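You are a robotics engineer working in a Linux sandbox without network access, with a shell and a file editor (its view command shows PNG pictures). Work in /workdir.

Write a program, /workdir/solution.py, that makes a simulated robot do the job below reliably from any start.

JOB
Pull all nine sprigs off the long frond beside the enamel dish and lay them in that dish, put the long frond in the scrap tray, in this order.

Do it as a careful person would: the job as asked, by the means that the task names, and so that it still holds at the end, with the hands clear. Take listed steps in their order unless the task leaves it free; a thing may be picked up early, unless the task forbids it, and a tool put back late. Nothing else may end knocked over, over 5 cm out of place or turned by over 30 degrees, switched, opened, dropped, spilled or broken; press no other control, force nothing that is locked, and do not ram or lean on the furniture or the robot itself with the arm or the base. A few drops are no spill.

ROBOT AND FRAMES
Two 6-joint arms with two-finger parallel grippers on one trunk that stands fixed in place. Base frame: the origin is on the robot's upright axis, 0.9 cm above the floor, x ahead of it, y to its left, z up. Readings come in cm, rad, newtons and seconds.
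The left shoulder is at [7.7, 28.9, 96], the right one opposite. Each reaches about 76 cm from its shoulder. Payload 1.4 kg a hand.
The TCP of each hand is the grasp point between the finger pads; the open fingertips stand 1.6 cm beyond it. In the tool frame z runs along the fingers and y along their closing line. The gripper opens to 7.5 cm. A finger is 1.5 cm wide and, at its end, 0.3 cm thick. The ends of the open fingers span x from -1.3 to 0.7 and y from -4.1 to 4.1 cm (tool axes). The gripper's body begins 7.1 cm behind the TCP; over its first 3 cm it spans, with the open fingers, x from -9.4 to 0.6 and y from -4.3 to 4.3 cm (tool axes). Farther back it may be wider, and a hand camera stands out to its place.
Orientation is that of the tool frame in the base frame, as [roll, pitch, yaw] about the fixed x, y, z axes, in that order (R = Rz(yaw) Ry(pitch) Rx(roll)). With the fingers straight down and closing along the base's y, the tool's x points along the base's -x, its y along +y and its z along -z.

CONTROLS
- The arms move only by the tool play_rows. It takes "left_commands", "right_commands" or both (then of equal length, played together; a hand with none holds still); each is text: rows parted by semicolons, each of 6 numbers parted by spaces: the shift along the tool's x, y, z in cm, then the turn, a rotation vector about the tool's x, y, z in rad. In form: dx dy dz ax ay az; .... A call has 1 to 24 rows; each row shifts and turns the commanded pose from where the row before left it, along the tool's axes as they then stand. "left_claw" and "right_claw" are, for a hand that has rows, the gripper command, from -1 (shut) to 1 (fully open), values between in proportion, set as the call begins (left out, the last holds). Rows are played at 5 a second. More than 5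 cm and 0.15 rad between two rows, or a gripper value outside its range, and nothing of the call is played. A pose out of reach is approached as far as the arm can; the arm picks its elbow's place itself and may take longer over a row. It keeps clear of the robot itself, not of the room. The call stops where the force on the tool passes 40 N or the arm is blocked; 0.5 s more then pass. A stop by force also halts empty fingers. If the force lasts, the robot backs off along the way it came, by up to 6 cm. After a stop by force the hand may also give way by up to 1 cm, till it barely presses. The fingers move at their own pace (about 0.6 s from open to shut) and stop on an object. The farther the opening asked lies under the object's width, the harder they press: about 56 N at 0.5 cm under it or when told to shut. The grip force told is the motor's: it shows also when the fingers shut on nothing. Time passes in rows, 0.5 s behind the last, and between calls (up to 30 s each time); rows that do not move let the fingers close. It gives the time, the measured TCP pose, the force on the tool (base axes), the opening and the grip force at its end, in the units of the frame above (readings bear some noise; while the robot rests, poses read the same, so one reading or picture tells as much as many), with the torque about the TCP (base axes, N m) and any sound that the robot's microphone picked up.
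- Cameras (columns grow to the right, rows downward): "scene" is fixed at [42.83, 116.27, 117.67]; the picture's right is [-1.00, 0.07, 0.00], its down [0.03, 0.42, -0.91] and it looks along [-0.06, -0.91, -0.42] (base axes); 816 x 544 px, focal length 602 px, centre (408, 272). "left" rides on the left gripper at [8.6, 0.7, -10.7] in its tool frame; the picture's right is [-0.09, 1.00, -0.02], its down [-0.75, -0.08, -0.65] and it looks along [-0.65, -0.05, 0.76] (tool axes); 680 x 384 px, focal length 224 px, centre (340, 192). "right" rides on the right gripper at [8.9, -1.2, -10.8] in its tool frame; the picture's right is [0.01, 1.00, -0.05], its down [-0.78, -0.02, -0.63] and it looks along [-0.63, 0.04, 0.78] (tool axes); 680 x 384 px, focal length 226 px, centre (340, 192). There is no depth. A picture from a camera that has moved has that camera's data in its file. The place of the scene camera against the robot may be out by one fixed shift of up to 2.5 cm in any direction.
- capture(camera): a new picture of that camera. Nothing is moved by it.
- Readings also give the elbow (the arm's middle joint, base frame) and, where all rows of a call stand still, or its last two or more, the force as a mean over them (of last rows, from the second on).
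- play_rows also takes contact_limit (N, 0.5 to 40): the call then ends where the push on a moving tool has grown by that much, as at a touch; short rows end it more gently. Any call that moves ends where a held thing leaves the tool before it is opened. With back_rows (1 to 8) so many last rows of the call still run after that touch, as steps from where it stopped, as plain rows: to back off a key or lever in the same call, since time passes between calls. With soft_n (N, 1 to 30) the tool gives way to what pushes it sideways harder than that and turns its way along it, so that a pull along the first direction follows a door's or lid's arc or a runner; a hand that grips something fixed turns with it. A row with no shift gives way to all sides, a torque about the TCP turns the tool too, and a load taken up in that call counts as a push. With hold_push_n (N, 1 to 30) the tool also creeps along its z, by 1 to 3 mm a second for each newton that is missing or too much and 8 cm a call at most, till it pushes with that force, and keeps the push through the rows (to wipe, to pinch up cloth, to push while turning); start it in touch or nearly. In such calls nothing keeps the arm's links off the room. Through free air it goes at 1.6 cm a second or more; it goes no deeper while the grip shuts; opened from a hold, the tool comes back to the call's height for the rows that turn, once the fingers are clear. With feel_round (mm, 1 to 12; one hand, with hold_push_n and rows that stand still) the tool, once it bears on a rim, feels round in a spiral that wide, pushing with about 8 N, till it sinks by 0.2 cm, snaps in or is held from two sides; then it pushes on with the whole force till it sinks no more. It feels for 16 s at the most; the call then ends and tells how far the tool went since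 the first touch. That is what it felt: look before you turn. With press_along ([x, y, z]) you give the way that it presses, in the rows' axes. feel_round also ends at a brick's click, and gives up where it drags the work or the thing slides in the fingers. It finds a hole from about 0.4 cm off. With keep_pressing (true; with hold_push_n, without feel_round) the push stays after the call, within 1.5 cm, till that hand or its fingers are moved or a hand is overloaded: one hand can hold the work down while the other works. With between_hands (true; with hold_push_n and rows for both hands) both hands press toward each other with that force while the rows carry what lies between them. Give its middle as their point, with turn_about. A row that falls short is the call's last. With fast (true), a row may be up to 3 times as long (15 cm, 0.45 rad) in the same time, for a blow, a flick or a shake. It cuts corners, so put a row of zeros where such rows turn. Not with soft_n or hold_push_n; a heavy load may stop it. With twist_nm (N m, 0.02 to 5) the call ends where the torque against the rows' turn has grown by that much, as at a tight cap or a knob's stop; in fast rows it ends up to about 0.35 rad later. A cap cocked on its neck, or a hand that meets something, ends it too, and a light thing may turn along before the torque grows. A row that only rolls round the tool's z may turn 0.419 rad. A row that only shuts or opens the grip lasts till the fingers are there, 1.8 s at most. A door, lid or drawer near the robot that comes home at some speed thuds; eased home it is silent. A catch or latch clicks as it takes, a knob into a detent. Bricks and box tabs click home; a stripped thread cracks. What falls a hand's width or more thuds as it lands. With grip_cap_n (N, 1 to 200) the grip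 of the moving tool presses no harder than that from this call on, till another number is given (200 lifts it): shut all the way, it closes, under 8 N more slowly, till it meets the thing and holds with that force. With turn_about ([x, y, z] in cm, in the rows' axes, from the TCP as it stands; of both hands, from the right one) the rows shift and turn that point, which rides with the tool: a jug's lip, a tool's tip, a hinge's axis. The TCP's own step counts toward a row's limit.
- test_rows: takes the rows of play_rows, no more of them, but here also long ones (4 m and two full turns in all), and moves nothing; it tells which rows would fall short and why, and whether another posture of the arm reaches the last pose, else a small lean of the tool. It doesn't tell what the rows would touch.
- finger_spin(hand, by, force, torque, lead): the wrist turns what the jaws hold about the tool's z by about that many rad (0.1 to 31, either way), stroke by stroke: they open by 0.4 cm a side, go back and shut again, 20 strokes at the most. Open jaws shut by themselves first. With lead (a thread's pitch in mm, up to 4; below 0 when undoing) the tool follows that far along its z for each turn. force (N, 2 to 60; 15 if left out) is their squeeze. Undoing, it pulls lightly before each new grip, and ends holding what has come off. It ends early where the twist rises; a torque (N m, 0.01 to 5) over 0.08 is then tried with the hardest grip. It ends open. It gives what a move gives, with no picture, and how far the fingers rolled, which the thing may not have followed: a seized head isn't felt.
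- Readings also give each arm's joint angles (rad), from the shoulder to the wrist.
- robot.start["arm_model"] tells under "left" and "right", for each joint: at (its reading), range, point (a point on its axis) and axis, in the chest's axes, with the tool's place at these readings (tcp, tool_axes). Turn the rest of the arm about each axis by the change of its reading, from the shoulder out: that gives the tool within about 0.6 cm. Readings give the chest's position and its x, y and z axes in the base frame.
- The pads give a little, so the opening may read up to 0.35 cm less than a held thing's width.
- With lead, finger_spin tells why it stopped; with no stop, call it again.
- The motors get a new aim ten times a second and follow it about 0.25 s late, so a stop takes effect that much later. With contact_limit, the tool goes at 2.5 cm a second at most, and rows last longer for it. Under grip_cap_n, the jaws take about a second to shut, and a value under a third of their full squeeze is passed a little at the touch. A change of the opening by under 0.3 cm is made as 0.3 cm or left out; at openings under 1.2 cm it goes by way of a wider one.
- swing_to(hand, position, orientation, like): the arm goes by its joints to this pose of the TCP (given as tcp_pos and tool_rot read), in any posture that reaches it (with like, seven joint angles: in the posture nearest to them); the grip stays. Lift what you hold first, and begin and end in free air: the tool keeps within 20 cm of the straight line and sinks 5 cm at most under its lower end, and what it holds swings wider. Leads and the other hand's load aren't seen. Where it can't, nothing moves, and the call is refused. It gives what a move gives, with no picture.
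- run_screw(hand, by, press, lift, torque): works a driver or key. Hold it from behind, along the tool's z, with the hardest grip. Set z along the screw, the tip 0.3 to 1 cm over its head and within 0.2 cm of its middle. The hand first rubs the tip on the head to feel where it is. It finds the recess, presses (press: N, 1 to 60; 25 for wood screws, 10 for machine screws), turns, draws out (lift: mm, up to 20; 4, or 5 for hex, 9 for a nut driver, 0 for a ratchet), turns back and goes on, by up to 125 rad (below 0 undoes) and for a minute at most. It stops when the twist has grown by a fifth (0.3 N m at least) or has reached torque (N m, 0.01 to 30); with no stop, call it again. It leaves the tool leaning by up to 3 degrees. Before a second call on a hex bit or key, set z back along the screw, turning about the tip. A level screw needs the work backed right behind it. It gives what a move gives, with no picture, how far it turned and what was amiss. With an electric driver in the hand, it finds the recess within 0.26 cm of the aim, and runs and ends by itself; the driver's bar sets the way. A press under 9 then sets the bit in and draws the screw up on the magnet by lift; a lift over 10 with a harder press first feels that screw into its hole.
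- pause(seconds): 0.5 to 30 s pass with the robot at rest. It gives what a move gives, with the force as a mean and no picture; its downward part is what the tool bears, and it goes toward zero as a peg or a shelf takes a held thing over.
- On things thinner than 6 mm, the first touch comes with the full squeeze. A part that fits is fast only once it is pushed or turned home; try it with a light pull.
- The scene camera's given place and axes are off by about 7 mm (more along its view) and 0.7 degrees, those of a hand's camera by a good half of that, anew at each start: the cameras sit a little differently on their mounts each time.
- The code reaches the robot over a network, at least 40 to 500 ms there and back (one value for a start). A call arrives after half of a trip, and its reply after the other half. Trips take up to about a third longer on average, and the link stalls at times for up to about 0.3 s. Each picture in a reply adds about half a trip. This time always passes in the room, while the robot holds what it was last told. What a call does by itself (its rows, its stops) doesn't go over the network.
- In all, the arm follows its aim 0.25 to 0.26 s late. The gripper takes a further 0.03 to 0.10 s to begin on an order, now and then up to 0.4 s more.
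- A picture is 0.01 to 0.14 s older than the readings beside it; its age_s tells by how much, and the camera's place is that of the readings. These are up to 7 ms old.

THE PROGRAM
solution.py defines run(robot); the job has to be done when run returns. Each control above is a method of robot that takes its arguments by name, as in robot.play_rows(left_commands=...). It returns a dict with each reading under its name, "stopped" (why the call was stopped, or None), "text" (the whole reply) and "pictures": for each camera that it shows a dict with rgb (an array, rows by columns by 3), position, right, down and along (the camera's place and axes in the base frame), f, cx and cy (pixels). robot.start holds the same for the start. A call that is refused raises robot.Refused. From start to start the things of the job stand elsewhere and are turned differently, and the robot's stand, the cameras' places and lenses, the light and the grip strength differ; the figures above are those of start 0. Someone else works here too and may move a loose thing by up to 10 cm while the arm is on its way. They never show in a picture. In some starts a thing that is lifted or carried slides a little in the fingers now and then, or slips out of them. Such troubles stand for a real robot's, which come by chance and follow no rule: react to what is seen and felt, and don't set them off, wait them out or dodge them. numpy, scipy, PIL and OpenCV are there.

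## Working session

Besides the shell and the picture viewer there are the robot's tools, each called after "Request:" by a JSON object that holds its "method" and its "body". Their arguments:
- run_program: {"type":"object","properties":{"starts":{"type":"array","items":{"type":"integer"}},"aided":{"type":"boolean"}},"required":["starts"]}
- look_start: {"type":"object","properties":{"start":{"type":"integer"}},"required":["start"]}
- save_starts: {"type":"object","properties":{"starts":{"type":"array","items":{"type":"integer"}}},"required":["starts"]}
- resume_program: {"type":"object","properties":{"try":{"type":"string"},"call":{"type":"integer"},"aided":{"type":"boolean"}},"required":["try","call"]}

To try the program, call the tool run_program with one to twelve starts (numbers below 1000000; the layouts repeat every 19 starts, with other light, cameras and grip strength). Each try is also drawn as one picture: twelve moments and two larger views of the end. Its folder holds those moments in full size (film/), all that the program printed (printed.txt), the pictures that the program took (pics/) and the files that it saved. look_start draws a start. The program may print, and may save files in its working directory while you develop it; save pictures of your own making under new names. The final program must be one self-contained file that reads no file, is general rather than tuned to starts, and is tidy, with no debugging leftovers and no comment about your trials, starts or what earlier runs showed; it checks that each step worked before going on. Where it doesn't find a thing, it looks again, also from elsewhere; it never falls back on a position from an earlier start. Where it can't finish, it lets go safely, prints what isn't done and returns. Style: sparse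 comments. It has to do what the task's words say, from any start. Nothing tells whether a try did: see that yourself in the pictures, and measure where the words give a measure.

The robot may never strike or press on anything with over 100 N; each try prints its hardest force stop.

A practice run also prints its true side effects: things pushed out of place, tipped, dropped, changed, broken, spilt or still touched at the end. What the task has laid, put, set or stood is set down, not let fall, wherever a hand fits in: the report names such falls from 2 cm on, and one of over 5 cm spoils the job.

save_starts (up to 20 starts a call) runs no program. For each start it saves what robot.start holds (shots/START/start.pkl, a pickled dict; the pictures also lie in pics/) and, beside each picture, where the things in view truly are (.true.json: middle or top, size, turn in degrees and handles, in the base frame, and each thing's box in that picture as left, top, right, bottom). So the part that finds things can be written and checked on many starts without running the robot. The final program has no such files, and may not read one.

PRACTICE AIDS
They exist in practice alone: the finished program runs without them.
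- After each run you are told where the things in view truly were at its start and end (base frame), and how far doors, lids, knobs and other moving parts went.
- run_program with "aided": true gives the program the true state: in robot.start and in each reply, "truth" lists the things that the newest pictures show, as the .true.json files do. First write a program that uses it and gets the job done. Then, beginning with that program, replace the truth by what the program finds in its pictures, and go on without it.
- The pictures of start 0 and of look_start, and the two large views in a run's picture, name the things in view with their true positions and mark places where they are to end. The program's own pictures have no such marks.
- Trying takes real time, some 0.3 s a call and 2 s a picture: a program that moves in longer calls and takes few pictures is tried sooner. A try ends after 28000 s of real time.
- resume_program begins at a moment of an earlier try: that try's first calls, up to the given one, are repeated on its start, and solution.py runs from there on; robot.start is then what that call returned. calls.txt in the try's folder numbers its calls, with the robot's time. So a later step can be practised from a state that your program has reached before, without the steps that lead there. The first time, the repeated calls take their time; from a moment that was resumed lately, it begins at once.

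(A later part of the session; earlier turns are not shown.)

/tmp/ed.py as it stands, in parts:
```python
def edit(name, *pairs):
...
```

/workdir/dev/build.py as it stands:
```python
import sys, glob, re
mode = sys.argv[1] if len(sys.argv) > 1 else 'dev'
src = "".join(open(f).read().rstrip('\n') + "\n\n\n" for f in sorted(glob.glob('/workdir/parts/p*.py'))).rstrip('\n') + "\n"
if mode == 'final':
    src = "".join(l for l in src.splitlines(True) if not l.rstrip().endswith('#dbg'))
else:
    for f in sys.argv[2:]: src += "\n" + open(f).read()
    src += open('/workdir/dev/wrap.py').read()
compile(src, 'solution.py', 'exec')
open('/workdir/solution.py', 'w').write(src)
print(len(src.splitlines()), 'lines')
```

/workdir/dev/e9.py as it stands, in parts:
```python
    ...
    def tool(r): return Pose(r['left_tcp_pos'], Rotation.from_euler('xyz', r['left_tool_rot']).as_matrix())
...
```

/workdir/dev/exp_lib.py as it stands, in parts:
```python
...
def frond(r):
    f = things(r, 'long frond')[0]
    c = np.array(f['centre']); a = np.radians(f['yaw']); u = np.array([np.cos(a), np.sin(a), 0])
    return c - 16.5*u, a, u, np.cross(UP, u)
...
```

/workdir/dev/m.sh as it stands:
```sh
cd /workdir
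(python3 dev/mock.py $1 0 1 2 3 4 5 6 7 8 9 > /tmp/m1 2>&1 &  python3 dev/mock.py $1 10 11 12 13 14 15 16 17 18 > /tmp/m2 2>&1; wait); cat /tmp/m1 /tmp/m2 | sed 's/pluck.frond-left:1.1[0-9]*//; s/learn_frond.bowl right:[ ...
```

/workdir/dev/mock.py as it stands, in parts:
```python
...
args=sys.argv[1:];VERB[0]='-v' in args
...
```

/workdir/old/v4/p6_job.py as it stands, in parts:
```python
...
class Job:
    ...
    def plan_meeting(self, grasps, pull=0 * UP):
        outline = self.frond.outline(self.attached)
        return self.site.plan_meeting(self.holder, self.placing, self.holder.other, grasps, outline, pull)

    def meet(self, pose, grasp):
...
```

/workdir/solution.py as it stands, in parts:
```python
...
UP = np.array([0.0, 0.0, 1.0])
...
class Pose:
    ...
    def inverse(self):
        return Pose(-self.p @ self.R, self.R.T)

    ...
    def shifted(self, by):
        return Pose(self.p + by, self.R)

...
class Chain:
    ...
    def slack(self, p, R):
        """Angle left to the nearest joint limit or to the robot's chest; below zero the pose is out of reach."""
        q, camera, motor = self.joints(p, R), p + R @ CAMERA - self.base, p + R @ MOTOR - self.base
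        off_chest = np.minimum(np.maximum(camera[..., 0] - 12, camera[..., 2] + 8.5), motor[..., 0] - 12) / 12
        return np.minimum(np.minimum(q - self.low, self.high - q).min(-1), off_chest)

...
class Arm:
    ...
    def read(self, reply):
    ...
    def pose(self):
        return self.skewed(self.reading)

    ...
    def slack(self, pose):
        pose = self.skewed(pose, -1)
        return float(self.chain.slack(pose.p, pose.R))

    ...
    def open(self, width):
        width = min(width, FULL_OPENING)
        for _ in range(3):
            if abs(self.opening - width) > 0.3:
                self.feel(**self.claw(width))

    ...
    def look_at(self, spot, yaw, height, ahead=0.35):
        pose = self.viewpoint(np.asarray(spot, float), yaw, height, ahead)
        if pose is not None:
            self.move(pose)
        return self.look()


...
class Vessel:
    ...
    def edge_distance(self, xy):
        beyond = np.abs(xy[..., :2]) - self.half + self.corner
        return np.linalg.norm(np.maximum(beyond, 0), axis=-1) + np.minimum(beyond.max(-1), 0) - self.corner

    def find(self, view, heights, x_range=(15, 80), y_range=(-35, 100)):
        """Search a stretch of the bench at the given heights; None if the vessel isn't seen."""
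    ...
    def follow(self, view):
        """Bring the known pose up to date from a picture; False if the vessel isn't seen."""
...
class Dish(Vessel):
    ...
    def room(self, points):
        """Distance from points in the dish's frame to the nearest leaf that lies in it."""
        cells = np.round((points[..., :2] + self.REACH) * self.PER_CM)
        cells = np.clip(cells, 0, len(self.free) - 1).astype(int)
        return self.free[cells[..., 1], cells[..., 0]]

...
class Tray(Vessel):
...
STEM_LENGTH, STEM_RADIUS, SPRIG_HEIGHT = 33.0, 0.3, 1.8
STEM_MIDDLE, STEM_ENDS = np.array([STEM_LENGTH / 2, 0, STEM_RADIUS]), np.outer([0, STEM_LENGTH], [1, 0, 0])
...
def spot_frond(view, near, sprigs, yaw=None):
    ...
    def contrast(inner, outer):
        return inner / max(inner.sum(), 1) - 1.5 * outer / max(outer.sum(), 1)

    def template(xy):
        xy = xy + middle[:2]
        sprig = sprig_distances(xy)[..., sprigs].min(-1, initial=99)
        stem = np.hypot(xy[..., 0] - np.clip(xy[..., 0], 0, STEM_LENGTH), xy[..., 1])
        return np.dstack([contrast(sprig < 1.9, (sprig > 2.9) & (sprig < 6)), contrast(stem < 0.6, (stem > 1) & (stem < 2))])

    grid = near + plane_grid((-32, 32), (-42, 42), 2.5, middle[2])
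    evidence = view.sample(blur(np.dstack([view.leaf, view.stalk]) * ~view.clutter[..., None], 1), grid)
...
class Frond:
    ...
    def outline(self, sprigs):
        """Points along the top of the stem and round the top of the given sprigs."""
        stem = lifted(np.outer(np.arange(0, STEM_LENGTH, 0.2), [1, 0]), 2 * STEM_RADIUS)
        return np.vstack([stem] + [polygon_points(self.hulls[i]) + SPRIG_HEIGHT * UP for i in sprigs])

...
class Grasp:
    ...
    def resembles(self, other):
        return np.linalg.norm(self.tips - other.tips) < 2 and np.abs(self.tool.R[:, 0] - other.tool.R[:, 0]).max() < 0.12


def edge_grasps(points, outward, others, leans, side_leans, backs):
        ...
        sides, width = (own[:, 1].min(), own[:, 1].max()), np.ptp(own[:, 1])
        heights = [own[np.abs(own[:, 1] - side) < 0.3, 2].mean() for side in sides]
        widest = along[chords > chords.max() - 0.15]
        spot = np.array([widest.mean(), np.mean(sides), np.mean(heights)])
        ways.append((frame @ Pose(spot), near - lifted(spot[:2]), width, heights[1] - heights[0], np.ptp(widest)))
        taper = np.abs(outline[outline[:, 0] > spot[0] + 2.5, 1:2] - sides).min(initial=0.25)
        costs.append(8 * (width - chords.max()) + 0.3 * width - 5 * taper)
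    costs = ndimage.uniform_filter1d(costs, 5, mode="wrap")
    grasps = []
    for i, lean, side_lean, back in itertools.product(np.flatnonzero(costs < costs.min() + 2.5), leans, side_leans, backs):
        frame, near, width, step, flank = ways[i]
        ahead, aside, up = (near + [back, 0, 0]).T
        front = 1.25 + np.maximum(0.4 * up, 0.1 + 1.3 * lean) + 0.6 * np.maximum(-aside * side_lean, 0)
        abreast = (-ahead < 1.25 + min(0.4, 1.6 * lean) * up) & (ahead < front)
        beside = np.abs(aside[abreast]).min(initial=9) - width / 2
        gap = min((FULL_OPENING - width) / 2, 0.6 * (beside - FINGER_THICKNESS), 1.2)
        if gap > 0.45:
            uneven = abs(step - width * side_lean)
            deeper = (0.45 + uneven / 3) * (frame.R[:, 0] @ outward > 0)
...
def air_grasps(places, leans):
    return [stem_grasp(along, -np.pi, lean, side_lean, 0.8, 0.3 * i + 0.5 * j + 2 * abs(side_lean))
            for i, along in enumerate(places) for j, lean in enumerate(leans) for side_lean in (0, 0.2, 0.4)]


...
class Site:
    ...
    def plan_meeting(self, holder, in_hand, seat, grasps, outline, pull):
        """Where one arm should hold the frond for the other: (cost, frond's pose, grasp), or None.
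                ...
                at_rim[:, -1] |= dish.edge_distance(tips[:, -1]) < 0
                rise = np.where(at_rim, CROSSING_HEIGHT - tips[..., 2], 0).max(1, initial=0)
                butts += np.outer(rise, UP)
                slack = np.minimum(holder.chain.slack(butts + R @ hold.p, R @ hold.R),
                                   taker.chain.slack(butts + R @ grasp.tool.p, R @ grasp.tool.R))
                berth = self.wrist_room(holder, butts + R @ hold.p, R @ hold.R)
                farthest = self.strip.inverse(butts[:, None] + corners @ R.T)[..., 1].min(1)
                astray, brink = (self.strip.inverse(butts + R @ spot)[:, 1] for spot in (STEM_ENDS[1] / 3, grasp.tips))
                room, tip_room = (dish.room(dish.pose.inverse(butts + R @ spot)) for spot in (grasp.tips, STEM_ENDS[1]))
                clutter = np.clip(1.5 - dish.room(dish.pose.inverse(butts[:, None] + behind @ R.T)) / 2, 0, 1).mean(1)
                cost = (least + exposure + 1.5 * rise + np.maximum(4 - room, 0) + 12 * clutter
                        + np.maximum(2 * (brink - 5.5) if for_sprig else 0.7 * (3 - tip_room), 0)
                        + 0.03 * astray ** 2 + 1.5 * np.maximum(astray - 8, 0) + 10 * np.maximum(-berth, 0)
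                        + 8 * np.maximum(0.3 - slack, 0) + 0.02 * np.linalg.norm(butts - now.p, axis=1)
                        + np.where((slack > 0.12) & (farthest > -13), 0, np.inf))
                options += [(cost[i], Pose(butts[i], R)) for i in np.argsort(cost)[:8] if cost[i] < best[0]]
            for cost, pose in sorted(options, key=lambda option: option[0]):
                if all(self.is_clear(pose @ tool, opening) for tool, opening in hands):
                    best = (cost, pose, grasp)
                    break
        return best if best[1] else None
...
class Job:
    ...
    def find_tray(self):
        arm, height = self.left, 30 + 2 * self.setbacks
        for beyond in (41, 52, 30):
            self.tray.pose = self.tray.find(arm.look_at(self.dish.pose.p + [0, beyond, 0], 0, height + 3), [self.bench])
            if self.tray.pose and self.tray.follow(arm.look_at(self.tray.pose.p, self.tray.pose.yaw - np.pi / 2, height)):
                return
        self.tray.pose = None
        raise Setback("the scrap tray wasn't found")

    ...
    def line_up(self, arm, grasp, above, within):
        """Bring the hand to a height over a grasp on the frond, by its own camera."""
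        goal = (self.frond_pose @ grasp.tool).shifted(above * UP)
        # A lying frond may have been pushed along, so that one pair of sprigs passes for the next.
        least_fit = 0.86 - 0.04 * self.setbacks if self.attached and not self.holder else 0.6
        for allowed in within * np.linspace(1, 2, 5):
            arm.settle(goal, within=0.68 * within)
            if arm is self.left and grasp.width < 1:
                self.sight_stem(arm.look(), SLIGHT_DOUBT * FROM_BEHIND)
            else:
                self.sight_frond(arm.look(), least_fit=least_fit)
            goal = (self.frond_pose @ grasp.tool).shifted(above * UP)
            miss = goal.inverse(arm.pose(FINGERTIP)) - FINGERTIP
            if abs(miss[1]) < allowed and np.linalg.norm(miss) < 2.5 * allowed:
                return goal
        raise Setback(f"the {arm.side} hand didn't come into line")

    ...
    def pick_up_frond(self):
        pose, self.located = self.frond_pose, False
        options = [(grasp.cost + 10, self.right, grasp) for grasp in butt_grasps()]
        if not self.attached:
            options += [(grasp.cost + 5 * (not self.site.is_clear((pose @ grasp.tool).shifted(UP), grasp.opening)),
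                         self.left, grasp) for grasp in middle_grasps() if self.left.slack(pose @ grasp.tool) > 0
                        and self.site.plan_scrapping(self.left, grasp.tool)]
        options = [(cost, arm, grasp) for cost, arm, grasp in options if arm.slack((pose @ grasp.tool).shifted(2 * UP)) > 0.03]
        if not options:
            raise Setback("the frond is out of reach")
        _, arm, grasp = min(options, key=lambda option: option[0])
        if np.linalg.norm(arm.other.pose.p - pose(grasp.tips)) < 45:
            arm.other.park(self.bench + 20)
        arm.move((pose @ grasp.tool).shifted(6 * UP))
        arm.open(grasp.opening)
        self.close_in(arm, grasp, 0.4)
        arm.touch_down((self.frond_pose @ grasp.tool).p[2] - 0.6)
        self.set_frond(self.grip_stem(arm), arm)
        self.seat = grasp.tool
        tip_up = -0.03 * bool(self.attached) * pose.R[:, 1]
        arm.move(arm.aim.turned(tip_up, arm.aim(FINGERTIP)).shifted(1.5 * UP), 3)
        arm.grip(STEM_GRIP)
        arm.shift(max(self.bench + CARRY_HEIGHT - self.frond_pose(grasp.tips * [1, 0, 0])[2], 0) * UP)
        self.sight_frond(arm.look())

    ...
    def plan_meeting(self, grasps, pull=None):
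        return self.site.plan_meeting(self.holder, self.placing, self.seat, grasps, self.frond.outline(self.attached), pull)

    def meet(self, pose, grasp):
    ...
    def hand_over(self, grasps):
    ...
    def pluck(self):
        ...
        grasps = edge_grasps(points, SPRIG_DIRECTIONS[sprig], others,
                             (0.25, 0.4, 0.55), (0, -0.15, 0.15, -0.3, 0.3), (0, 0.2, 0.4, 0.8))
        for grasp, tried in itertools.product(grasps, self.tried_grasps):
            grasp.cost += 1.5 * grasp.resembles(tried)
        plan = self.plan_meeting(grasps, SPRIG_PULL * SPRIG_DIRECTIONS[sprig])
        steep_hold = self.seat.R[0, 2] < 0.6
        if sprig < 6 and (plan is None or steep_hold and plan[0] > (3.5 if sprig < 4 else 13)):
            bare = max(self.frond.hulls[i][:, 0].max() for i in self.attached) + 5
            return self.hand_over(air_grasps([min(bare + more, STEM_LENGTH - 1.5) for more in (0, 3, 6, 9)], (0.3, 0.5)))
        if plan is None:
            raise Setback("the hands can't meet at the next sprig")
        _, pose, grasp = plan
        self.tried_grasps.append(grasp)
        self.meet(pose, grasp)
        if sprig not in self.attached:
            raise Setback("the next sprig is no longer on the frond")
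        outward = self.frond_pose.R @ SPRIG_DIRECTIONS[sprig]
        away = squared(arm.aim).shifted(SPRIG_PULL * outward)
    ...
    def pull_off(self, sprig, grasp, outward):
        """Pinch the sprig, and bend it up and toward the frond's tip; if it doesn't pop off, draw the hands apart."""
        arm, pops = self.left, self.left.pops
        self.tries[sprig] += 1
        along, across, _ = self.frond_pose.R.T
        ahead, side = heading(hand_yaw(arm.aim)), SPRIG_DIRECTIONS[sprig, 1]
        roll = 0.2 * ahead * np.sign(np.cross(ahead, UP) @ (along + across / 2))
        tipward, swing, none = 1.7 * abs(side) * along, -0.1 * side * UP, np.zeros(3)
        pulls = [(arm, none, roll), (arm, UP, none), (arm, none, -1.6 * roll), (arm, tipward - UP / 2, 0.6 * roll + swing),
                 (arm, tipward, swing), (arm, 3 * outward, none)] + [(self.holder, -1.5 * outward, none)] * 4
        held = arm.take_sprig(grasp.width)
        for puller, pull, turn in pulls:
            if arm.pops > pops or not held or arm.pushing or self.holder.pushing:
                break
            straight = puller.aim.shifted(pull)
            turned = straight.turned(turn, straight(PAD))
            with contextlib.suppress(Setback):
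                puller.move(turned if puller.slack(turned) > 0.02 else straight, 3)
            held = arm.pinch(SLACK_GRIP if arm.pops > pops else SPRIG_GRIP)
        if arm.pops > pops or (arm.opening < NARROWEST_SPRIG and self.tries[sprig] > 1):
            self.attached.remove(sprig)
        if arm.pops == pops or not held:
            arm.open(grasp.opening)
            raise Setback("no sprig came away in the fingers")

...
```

```bash
cd /workdir; sed -n 283,292p parts/p6*; cat dev/ed.py; cat dev/wrap.py
```

```text
        nearing = ((pose @ self.placing.inverse).p - self.holder.pose.p) @ (arm.pose.p - self.holder.pose.p) > 0
        tool = pose @ grasp.tool
        over_tip = None
        if arm is self.left and grasp.width < 1:
            over_tip = arm.viewpoint(pose([STEM_LENGTH, 0, 0]), hand_yaw(tool), 23)
            beside = pose([STEM_LENGTH - 5, 6, 2])
            tool = hand_at(beside, min(pose.yaw - np.pi / 2, arm.bearing(beside) + 1.4), 0.6)
        if not nearing:
            self.carry_frond(pose)
        arm.settle(tool.shifted(7 * UP), 16, within=1.0, tries=1)
def edit(name, *pairs):
    import glob
    p=glob.glob(f'/workdir/parts/{name}*')[0] if '/' not in name else name; s=open(p).read()
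    for a,b in zip(pairs[::2],pairs[1::2]):
        if isinstance(a,tuple):
            i=s.index(a[0]); j=s.index(a[1],i); s=s[:i]+b+s[j:]
        else:
            assert s.count(a)==1,(s.count(a),a); s=s.replace(a,b)
    open(p,'w').write(s)

# ---- dev wrapper
import pickle, time, traceback
np.set_printoptions(linewidth=200, suppress=True, precision=2)
LOG = []; NOTES = []; TRUTH = {}; STATE = {}
SNAPS = {}
def freeze(job):
    import io
    f = io.BytesIO()
    class P(pickle.Pickler):
        def persistent_id(s, o):
            if o is job.left.robot: return 'robot'
            if isinstance(o, type) and globals().get(o.__name__) is o: return o.__name__
            if isinstance(o, np.ndarray) and o.nbytes > 20000:
                key = f'#{hash(o.tobytes())}'; SNAPS.setdefault(key, o.copy()); return key
    P(f).dump(job.__dict__); return f.getvalue()
def thaw(job, robot, run, call):
    import io
    store = pickle.load(open(f'/workdir/runs/{run}/snaps.pkl', 'rb'))
    class U(pickle.Unpickler):
        def persistent_load(s, name): return robot if name == 'robot' else store[name] if name[0] == '#' else globals()[name]
    old = U(io.BytesIO(store[max(k for k in store if isinstance(k, int) and k <= call)])).load()
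    for k, v in old.items():
        if k in ('left', 'right'): v.__dict__ = {**job.__dict__[k].__dict__, **v.__dict__}
        job.__dict__[k] = v
if 'RESUME' in globals():
    _init = Job.__init__
    def init(self, robot):
        _init(self, type('R', (), {'start': pickle.load(open('/workdir/shots/0/start.pkl', 'rb'))})); thaw(self, robot, *RESUME)
    Job.__init__ = init
def note(*a):
    if a[0] == '==': SNAPS[len(LOG) - 1 + globals().get('RESUME', (0, 0))[1]] = freeze(STATE['job'])
    t = next((r['t'] for r in LOG[::-1] if 't' in r), 0)
    NOTES.append(f"[{len(LOG) - 1} {t:.0f}s] " + " ".join(str(np.round(x, 2) if isinstance(x, (float, np.floating)) else x) for x in a))
    if STATE.get('echo'): print(NOTES[-1])
def keep(r):
    for p in (r.get('pictures') or {}).values(): p['index'] = len(LOG)
    for t in r.get('truth') or []:
        if 'top' in t and 'centre' not in t: t = {**t, 'centre': list(np.array(t['top']) + [0, 0, 1.35]), 'tilt': 0}
        TRUTH[t['name'] if t['name'] != 'leafy sprig' else tuple(t['size'][:2])] = t
    LOG.append({k: ({c: {a: (b if a != 'rgb' or STATE.get('offline') else cv2.imencode('.png', np.asarray(b), [cv2.IMWRITE_PNG_COMPRESSION, 1])[1]) for a, b in p.items()} for c, p in v.items()} if k == 'pictures' else v) for k, v in r.items()})
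def truth_error(pose, at=(0, 0, 0), name='long frond'):
    if name not in TRUTH: return ''
    f = TRUTH[name]; a = np.radians(f['yaw'])
    mid = {'long frond': [16.5, 0, .3], 'enamel dish': [0, 0, 1.5], 'scrap tray': [0, 0, 1.75]}[name]
    return f"ERR {pose(mid) - f['centre']} yaw {np.degrees(wrap(2 * (pose.yaw - a)) / 2):.1f} truetilt {f['tilt']}"
class Logged:
    def __init__(s, robot):
        s.robot = robot; s.start = robot.start; s.Refused = robot.Refused; keep(robot.start)
    def __getattr__(s, name):
        def call(**kw):
            r = getattr(s.robot, name)(**kw); keep({**r, 'call': (name, kw)})
            for line in r['text'].splitlines():
                if line.startswith('heard'): note('     HEARD', name, line)
            for side in ('left', 'right'):
                if r.get(side + '_gripper_width', 0) > 1.0 and r.get(side + '_gripper_force', 0) > 6: note('     FORCE', side, r[side + '_gripper_width'], r[side + '_gripper_force'])
            return r
        return call
SIGHTS = []
def flat(p): return (p.p, p.R)
if 'Frond' in globals():
    _track = Frond.track
    def track(self, view, pose, sprigs, about, spread):
        out = _track(self, view, pose, sprigs, about, spread); views = [view]
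        STATE['model'] = (self.leaves, self.hulls, self.debug)
        SIGHTS.append(dict(call=len(LOG) - 1, views=[(v.picture['index'], flat(v.camera), flat(v.tool), v.opening, np.packbits(v.clutter)) for v in views],
                           pose=flat(pose), sprigs=list(sprigs), about=about, spread=spread, out=flat(out[0]), likeness=out[1]))
        return out
    Frond.track = track
_run = run
def run(robot):
    t0 = time.process_time()
    try: _run(Logged(robot))
    except BaseException: note(traceback.format_exc()); print(traceback.format_exc()[-600:])
    finally:
        note('cpu', time.process_time() - t0)
        if True:
            pickle.dump(SNAPS, open('snaps.pkl', 'wb')); pickle.dump(LOG, open('log.pkl', 'wb')); pickle.dump((STATE.get('model'), SIGHTS), open('sights.pkl', 'wb')); open('notes.txt', 'w').write("\n".join(NOTES) + "\n")
```

```bash
cd /workdir; cat > /tmp/e.py <<'EOF'
exec(open('/workdir/dev/ed.py').read())
edit('p4',
"""        return np.dstack([contrast(sprig < 1.9, (sprig > 2.9) & (sprig < 6)), contrast(stem < 0.6, (stem > 1) & (stem < 2))])
""",
"""        return np.dstack([contrast(sprig < 1.9, (sprig > 2.9) & (sprig < 6)),
                          contrast(stem < 0.6, (stem > 1) & (stem < 2))])
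""")
edit('p5',
"""        return np.linalg.norm(self.tips - other.tips) < 2 and np.abs(self.tool.R[:, 0] - other.tool.R[:, 0]).max() < 0.12
""",
"""        turn = np.abs(self.tool.R[:, 0] - other.tool.R[:, 0]).max()
        return turn < 0.12 and np.linalg.norm(self.tips - other.tips) < 2
""",
"""    grasps = []
    for i, lean, side_lean, back in itertools.product(np.flatnonzero(costs < costs.min() + 2.5), leans, side_leans, backs):
""",
"""    grasps, good_ways = [], np.flatnonzero(costs < costs.min() + 2.5)
    for i, lean, side_lean, back in itertools.product(good_ways, leans, side_leans, backs):
""",
"""                room, tip_room = (dish.room(dish.pose.inverse(butts + R @ spot)) for spot in (grasp.tips, STEM_ENDS[1]))
""",
"""                hand, end = (dish.pose.inverse(butts + R @ spot) for spot in (grasp.tips, STEM_ENDS[1]))
                end_unclear = 0.7 * np.maximum(3 - dish.room(end), 0) + (dish.edge_distance(end) < 1)
""",
"""np.maximum(4 - room, 0) + 12 * clutter
                        + np.maximum(2 * (brink - 5.5) if for_sprig else 0.7 * (3 - tip_room), 0)
""",
"""np.maximum(4 - dish.room(hand), 0) + 12 * clutter
                        + (2 * np.maximum(brink - 5.5, 0) if for_sprig else end_unclear)
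""")
edit('p6',
"""        arm, height = self.left, 30 + 2 * self.setbacks
        for beyond in (41, 52, 30):
            self.tray.pose = self.tray.find(arm.look_at(self.dish.pose.p + [0, beyond, 0], 0, height + 3), [self.bench])
            if self.tray.pose and self.tray.follow(arm.look_at(self.tray.pose.p, self.tray.pose.yaw - np.pi / 2, height)):
""",
"""        arm, tray, height = self.left, self.tray, 30 + 2 * self.setbacks
        for beyond in (41, 52, 30):
            tray.pose = tray.find(arm.look_at(self.dish.pose.p + [0, beyond, 0], 0, height + 3), [self.bench])
            if tray.pose and tray.follow(arm.look_at(tray.pose.p, tray.pose.yaw - np.pi / 2, height)):
""",
"""        self.tray.pose = None
        raise""", """        tray.pose = None
        raise""",
"""        least_fit = 0.86 - 0.04 * self.setbacks if self.attached and not self.holder else 0.6
""",
"""        least_fit = (0.72 if self.holder else 0.86) - 0.04 * self.setbacks if self.attached else 0.6
""",
"""        options = [(cost, arm, grasp) for cost, arm, grasp in options if arm.slack((pose @ grasp.tool).shifted(2 * UP)) > 0.03]
""",
"""        options = [(cost, arm, grasp) for cost, arm, grasp in options
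                   if arm.slack((pose @ grasp.tool).shifted(2 * UP)) > 0.03]
""",
"""        return self.site.plan_meeting(self.holder, self.placing, self.seat, grasps, self.frond.outline(self.attached), pull)
""",
"""        outline = self.frond.outline(self.attached)
        return self.site.plan_meeting(self.holder, self.placing, self.seat, grasps, outline, pull)
""",
"""            return self.hand_over(air_grasps([min(bare + more, STEM_LENGTH - 1.5) for more in (0, 3, 6, 9)], (0.3, 0.5)))
""",
"""            places = np.minimum(bare + np.arange(0, 10, 3), STEM_LENGTH - 1.5)
            return self.hand_over(air_grasps(places, (0.3, 0.5)))
""",
'''"""Pinch the sprig, and bend it up and toward the frond's tip; if it doesn't pop off, draw the hands apart."""''',
'''"""Pinch the sprig and work it loose till it pops: roll it, lift it, bend it tipward, draw the hands apart."""''',
"""        pulls = [(arm, none, roll), (arm, UP, none), (arm, none, -1.6 * roll), (arm, tipward - UP / 2, 0.6 * roll + swing),
                 (arm, tipward, swing), (arm, 3 * outward, none)] + [(self.holder, -1.5 * outward, none)] * 4
""",
"""        pulls = [(arm, none, roll), (arm, UP, none), (arm, none, -1.6 * roll),
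                 (arm, tipward - UP / 2, 0.6 * roll + swing), (arm, tipward, swing),
                 (arm, 3 * outward, none), *[(self.holder, -1.5 * outward, none)] * 4]
""")
EOF
python3 /tmp/e.py; python3 dev/build.py final; awk 'length>120 {print FNR": "length": "$0}' solution.py
python3 - <<'EOF'
import ast,re,collections
src=open('/workdir/solution.py').read(); t=ast.parse(src)
names=collections.Counter(re.findall(r'[A-Za-z_]\w*',src))
defs=[]
for n in ast.walk(t):
    if isinstance(n,(ast.FunctionDef,ast.ClassDef)): defs.append(n.name)
    if isinstance(n,ast.Name) and isinstance(n.ctx,ast.Store): defs.append(n.id)
    if isinstance(n,ast.Attribute) and isinstance(n.ctx,ast.Store): defs.append(n.attr)
print([d for d in set(defs) if names[d]<2])
# unused locals / params
for f in ast.walk(t):
    if isinstance(f,ast.FunctionDef):
        st={n.id for n in ast.walk(f) if isinstance(n,ast.Name) and isinstance(n.ctx,ast.Store)}|{a.arg for a in f.args.args}
        ld={n.id for n in ast.walk(f) if isinstance(n,ast.Name) and isinstance(n.ctx,ast.Load)}
        u=st-ld-{'_','self'}
        if u: print(f.name,u)
EOF
python3 dev/build.py dev; H=60 bash dev/m.sh none
```

```text
1861 lines
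['run', '__call__', '__matmul__']
1982 lines
0 in dish 9 stem -2.4 regrips 1 718s 572 calls 72 pics cpu 27 pluck/hands:1.65 pluck/front:-14.23
1 in dish 9 stem -2.4 regrips 1 726s 575 calls 72 pics cpu 24  take_butt_back/bowl left:-0.82 pluck/bowl frond:-0.55 pluck/hands:1.5
2 in dish 9 stem -2.4 regrips 1 733s 583 calls 72 pics cpu 25  pluck/hands:1.65
3 in dish 9 stem -2.4 regrips 1 717s 570 calls 72 pics cpu 26 pick_up_frond/frond-rim:1.19 pluck/hands:1.95
4 in dish 9 stem -2.4 regrips 1 735s 582 calls 72 pics cpu 32 pluck/hands:0.67 pluck/front:-13.56 pluck/frond-left:0.93
5 in dish 9 stem -2.4 regrips 1 713s 573 calls 72 pics cpu 27 lay/rim left:0.22 pluck/bowl frond:-0.51 pluck/frond-left:0.93 pluck/hands:1.5 pluck/tip-rim left:1.03
6 in dish 9 stem -2.4 regrips 1 718s 574 calls 72 pics cpu 26  pluck/hands:1.94
7 in dish 9 stem -2.4 regrips 1 708s 571 calls 72 pics cpu 26 pluck/frond-left:0.93 pluck/hands:1.94
8 in dish 9 stem -2.4 regrips 1 699s 565 calls 72 pics cpu 26 pluck/hands:1.94
9 in dish 9 stem -2.4 regrips 1 717s 572 calls 72 pics cpu 25  pick_up_frond/frond-rim:1.13 pluck/bowl frond:-0.59 pluck/hands:1.56
10 in dish 9 stem -2.4 regrips 1 726s 578 calls 72 pics cpu 27 take_butt_back/bowl left:-0.89 pluck/hands:1.62
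11 in dish 9 stem -2.4 regrips 1 720s 582 calls 72 pics cpu 41 pluck/hands:1.46 lay/frond-left:0.92 take_butt_back/front:-11.67 pluck/front:-11.67
12 in dish 9 stem -2.4 regrips 1 718s 576 calls 72 pics cpu 28 pluck/hands:1.82 take_butt_back/front:-12.33 pluck/front:-12.33
13 in dish 9 stem -2.4 regrips 1 710s 572 calls 72 pics cpu 25  pick_up_frond/bowl frond:-0.66 pluck/hands:1.78 lay/rim left:0.24
14 in dish 9 stem -2.4 regrips 1 709s 571 calls 72 pics cpu 29 pick_up_frond/bowl frond:-0.74 pluck/bowl frond:-1.4 pluck/hands:1.5
15 in dish 9 stem -2.4 regrips 1 728s 577 calls 72 pics cpu 25 pluck/front:-11.13 pluck/hands:1.49
16 in dish 9 stem -2.4 regrips 1 711s 573 calls 72 pics cpu 29 pluck/hands:1.57
17 in dish 9 stem -2.4 regrips 1 724s 576 calls 72 pics cpu 25 pluck/hands:1.94
18 in dish 9 stem -2.4 regrips 1 705s 567 calls 72 pics cpu 28 pick_up_frond/front:-13.02 pluck/front:-13.56 take_butt_back/front:-11.66 pluck/frond-left:0.93 pluck/hands:1.94
```

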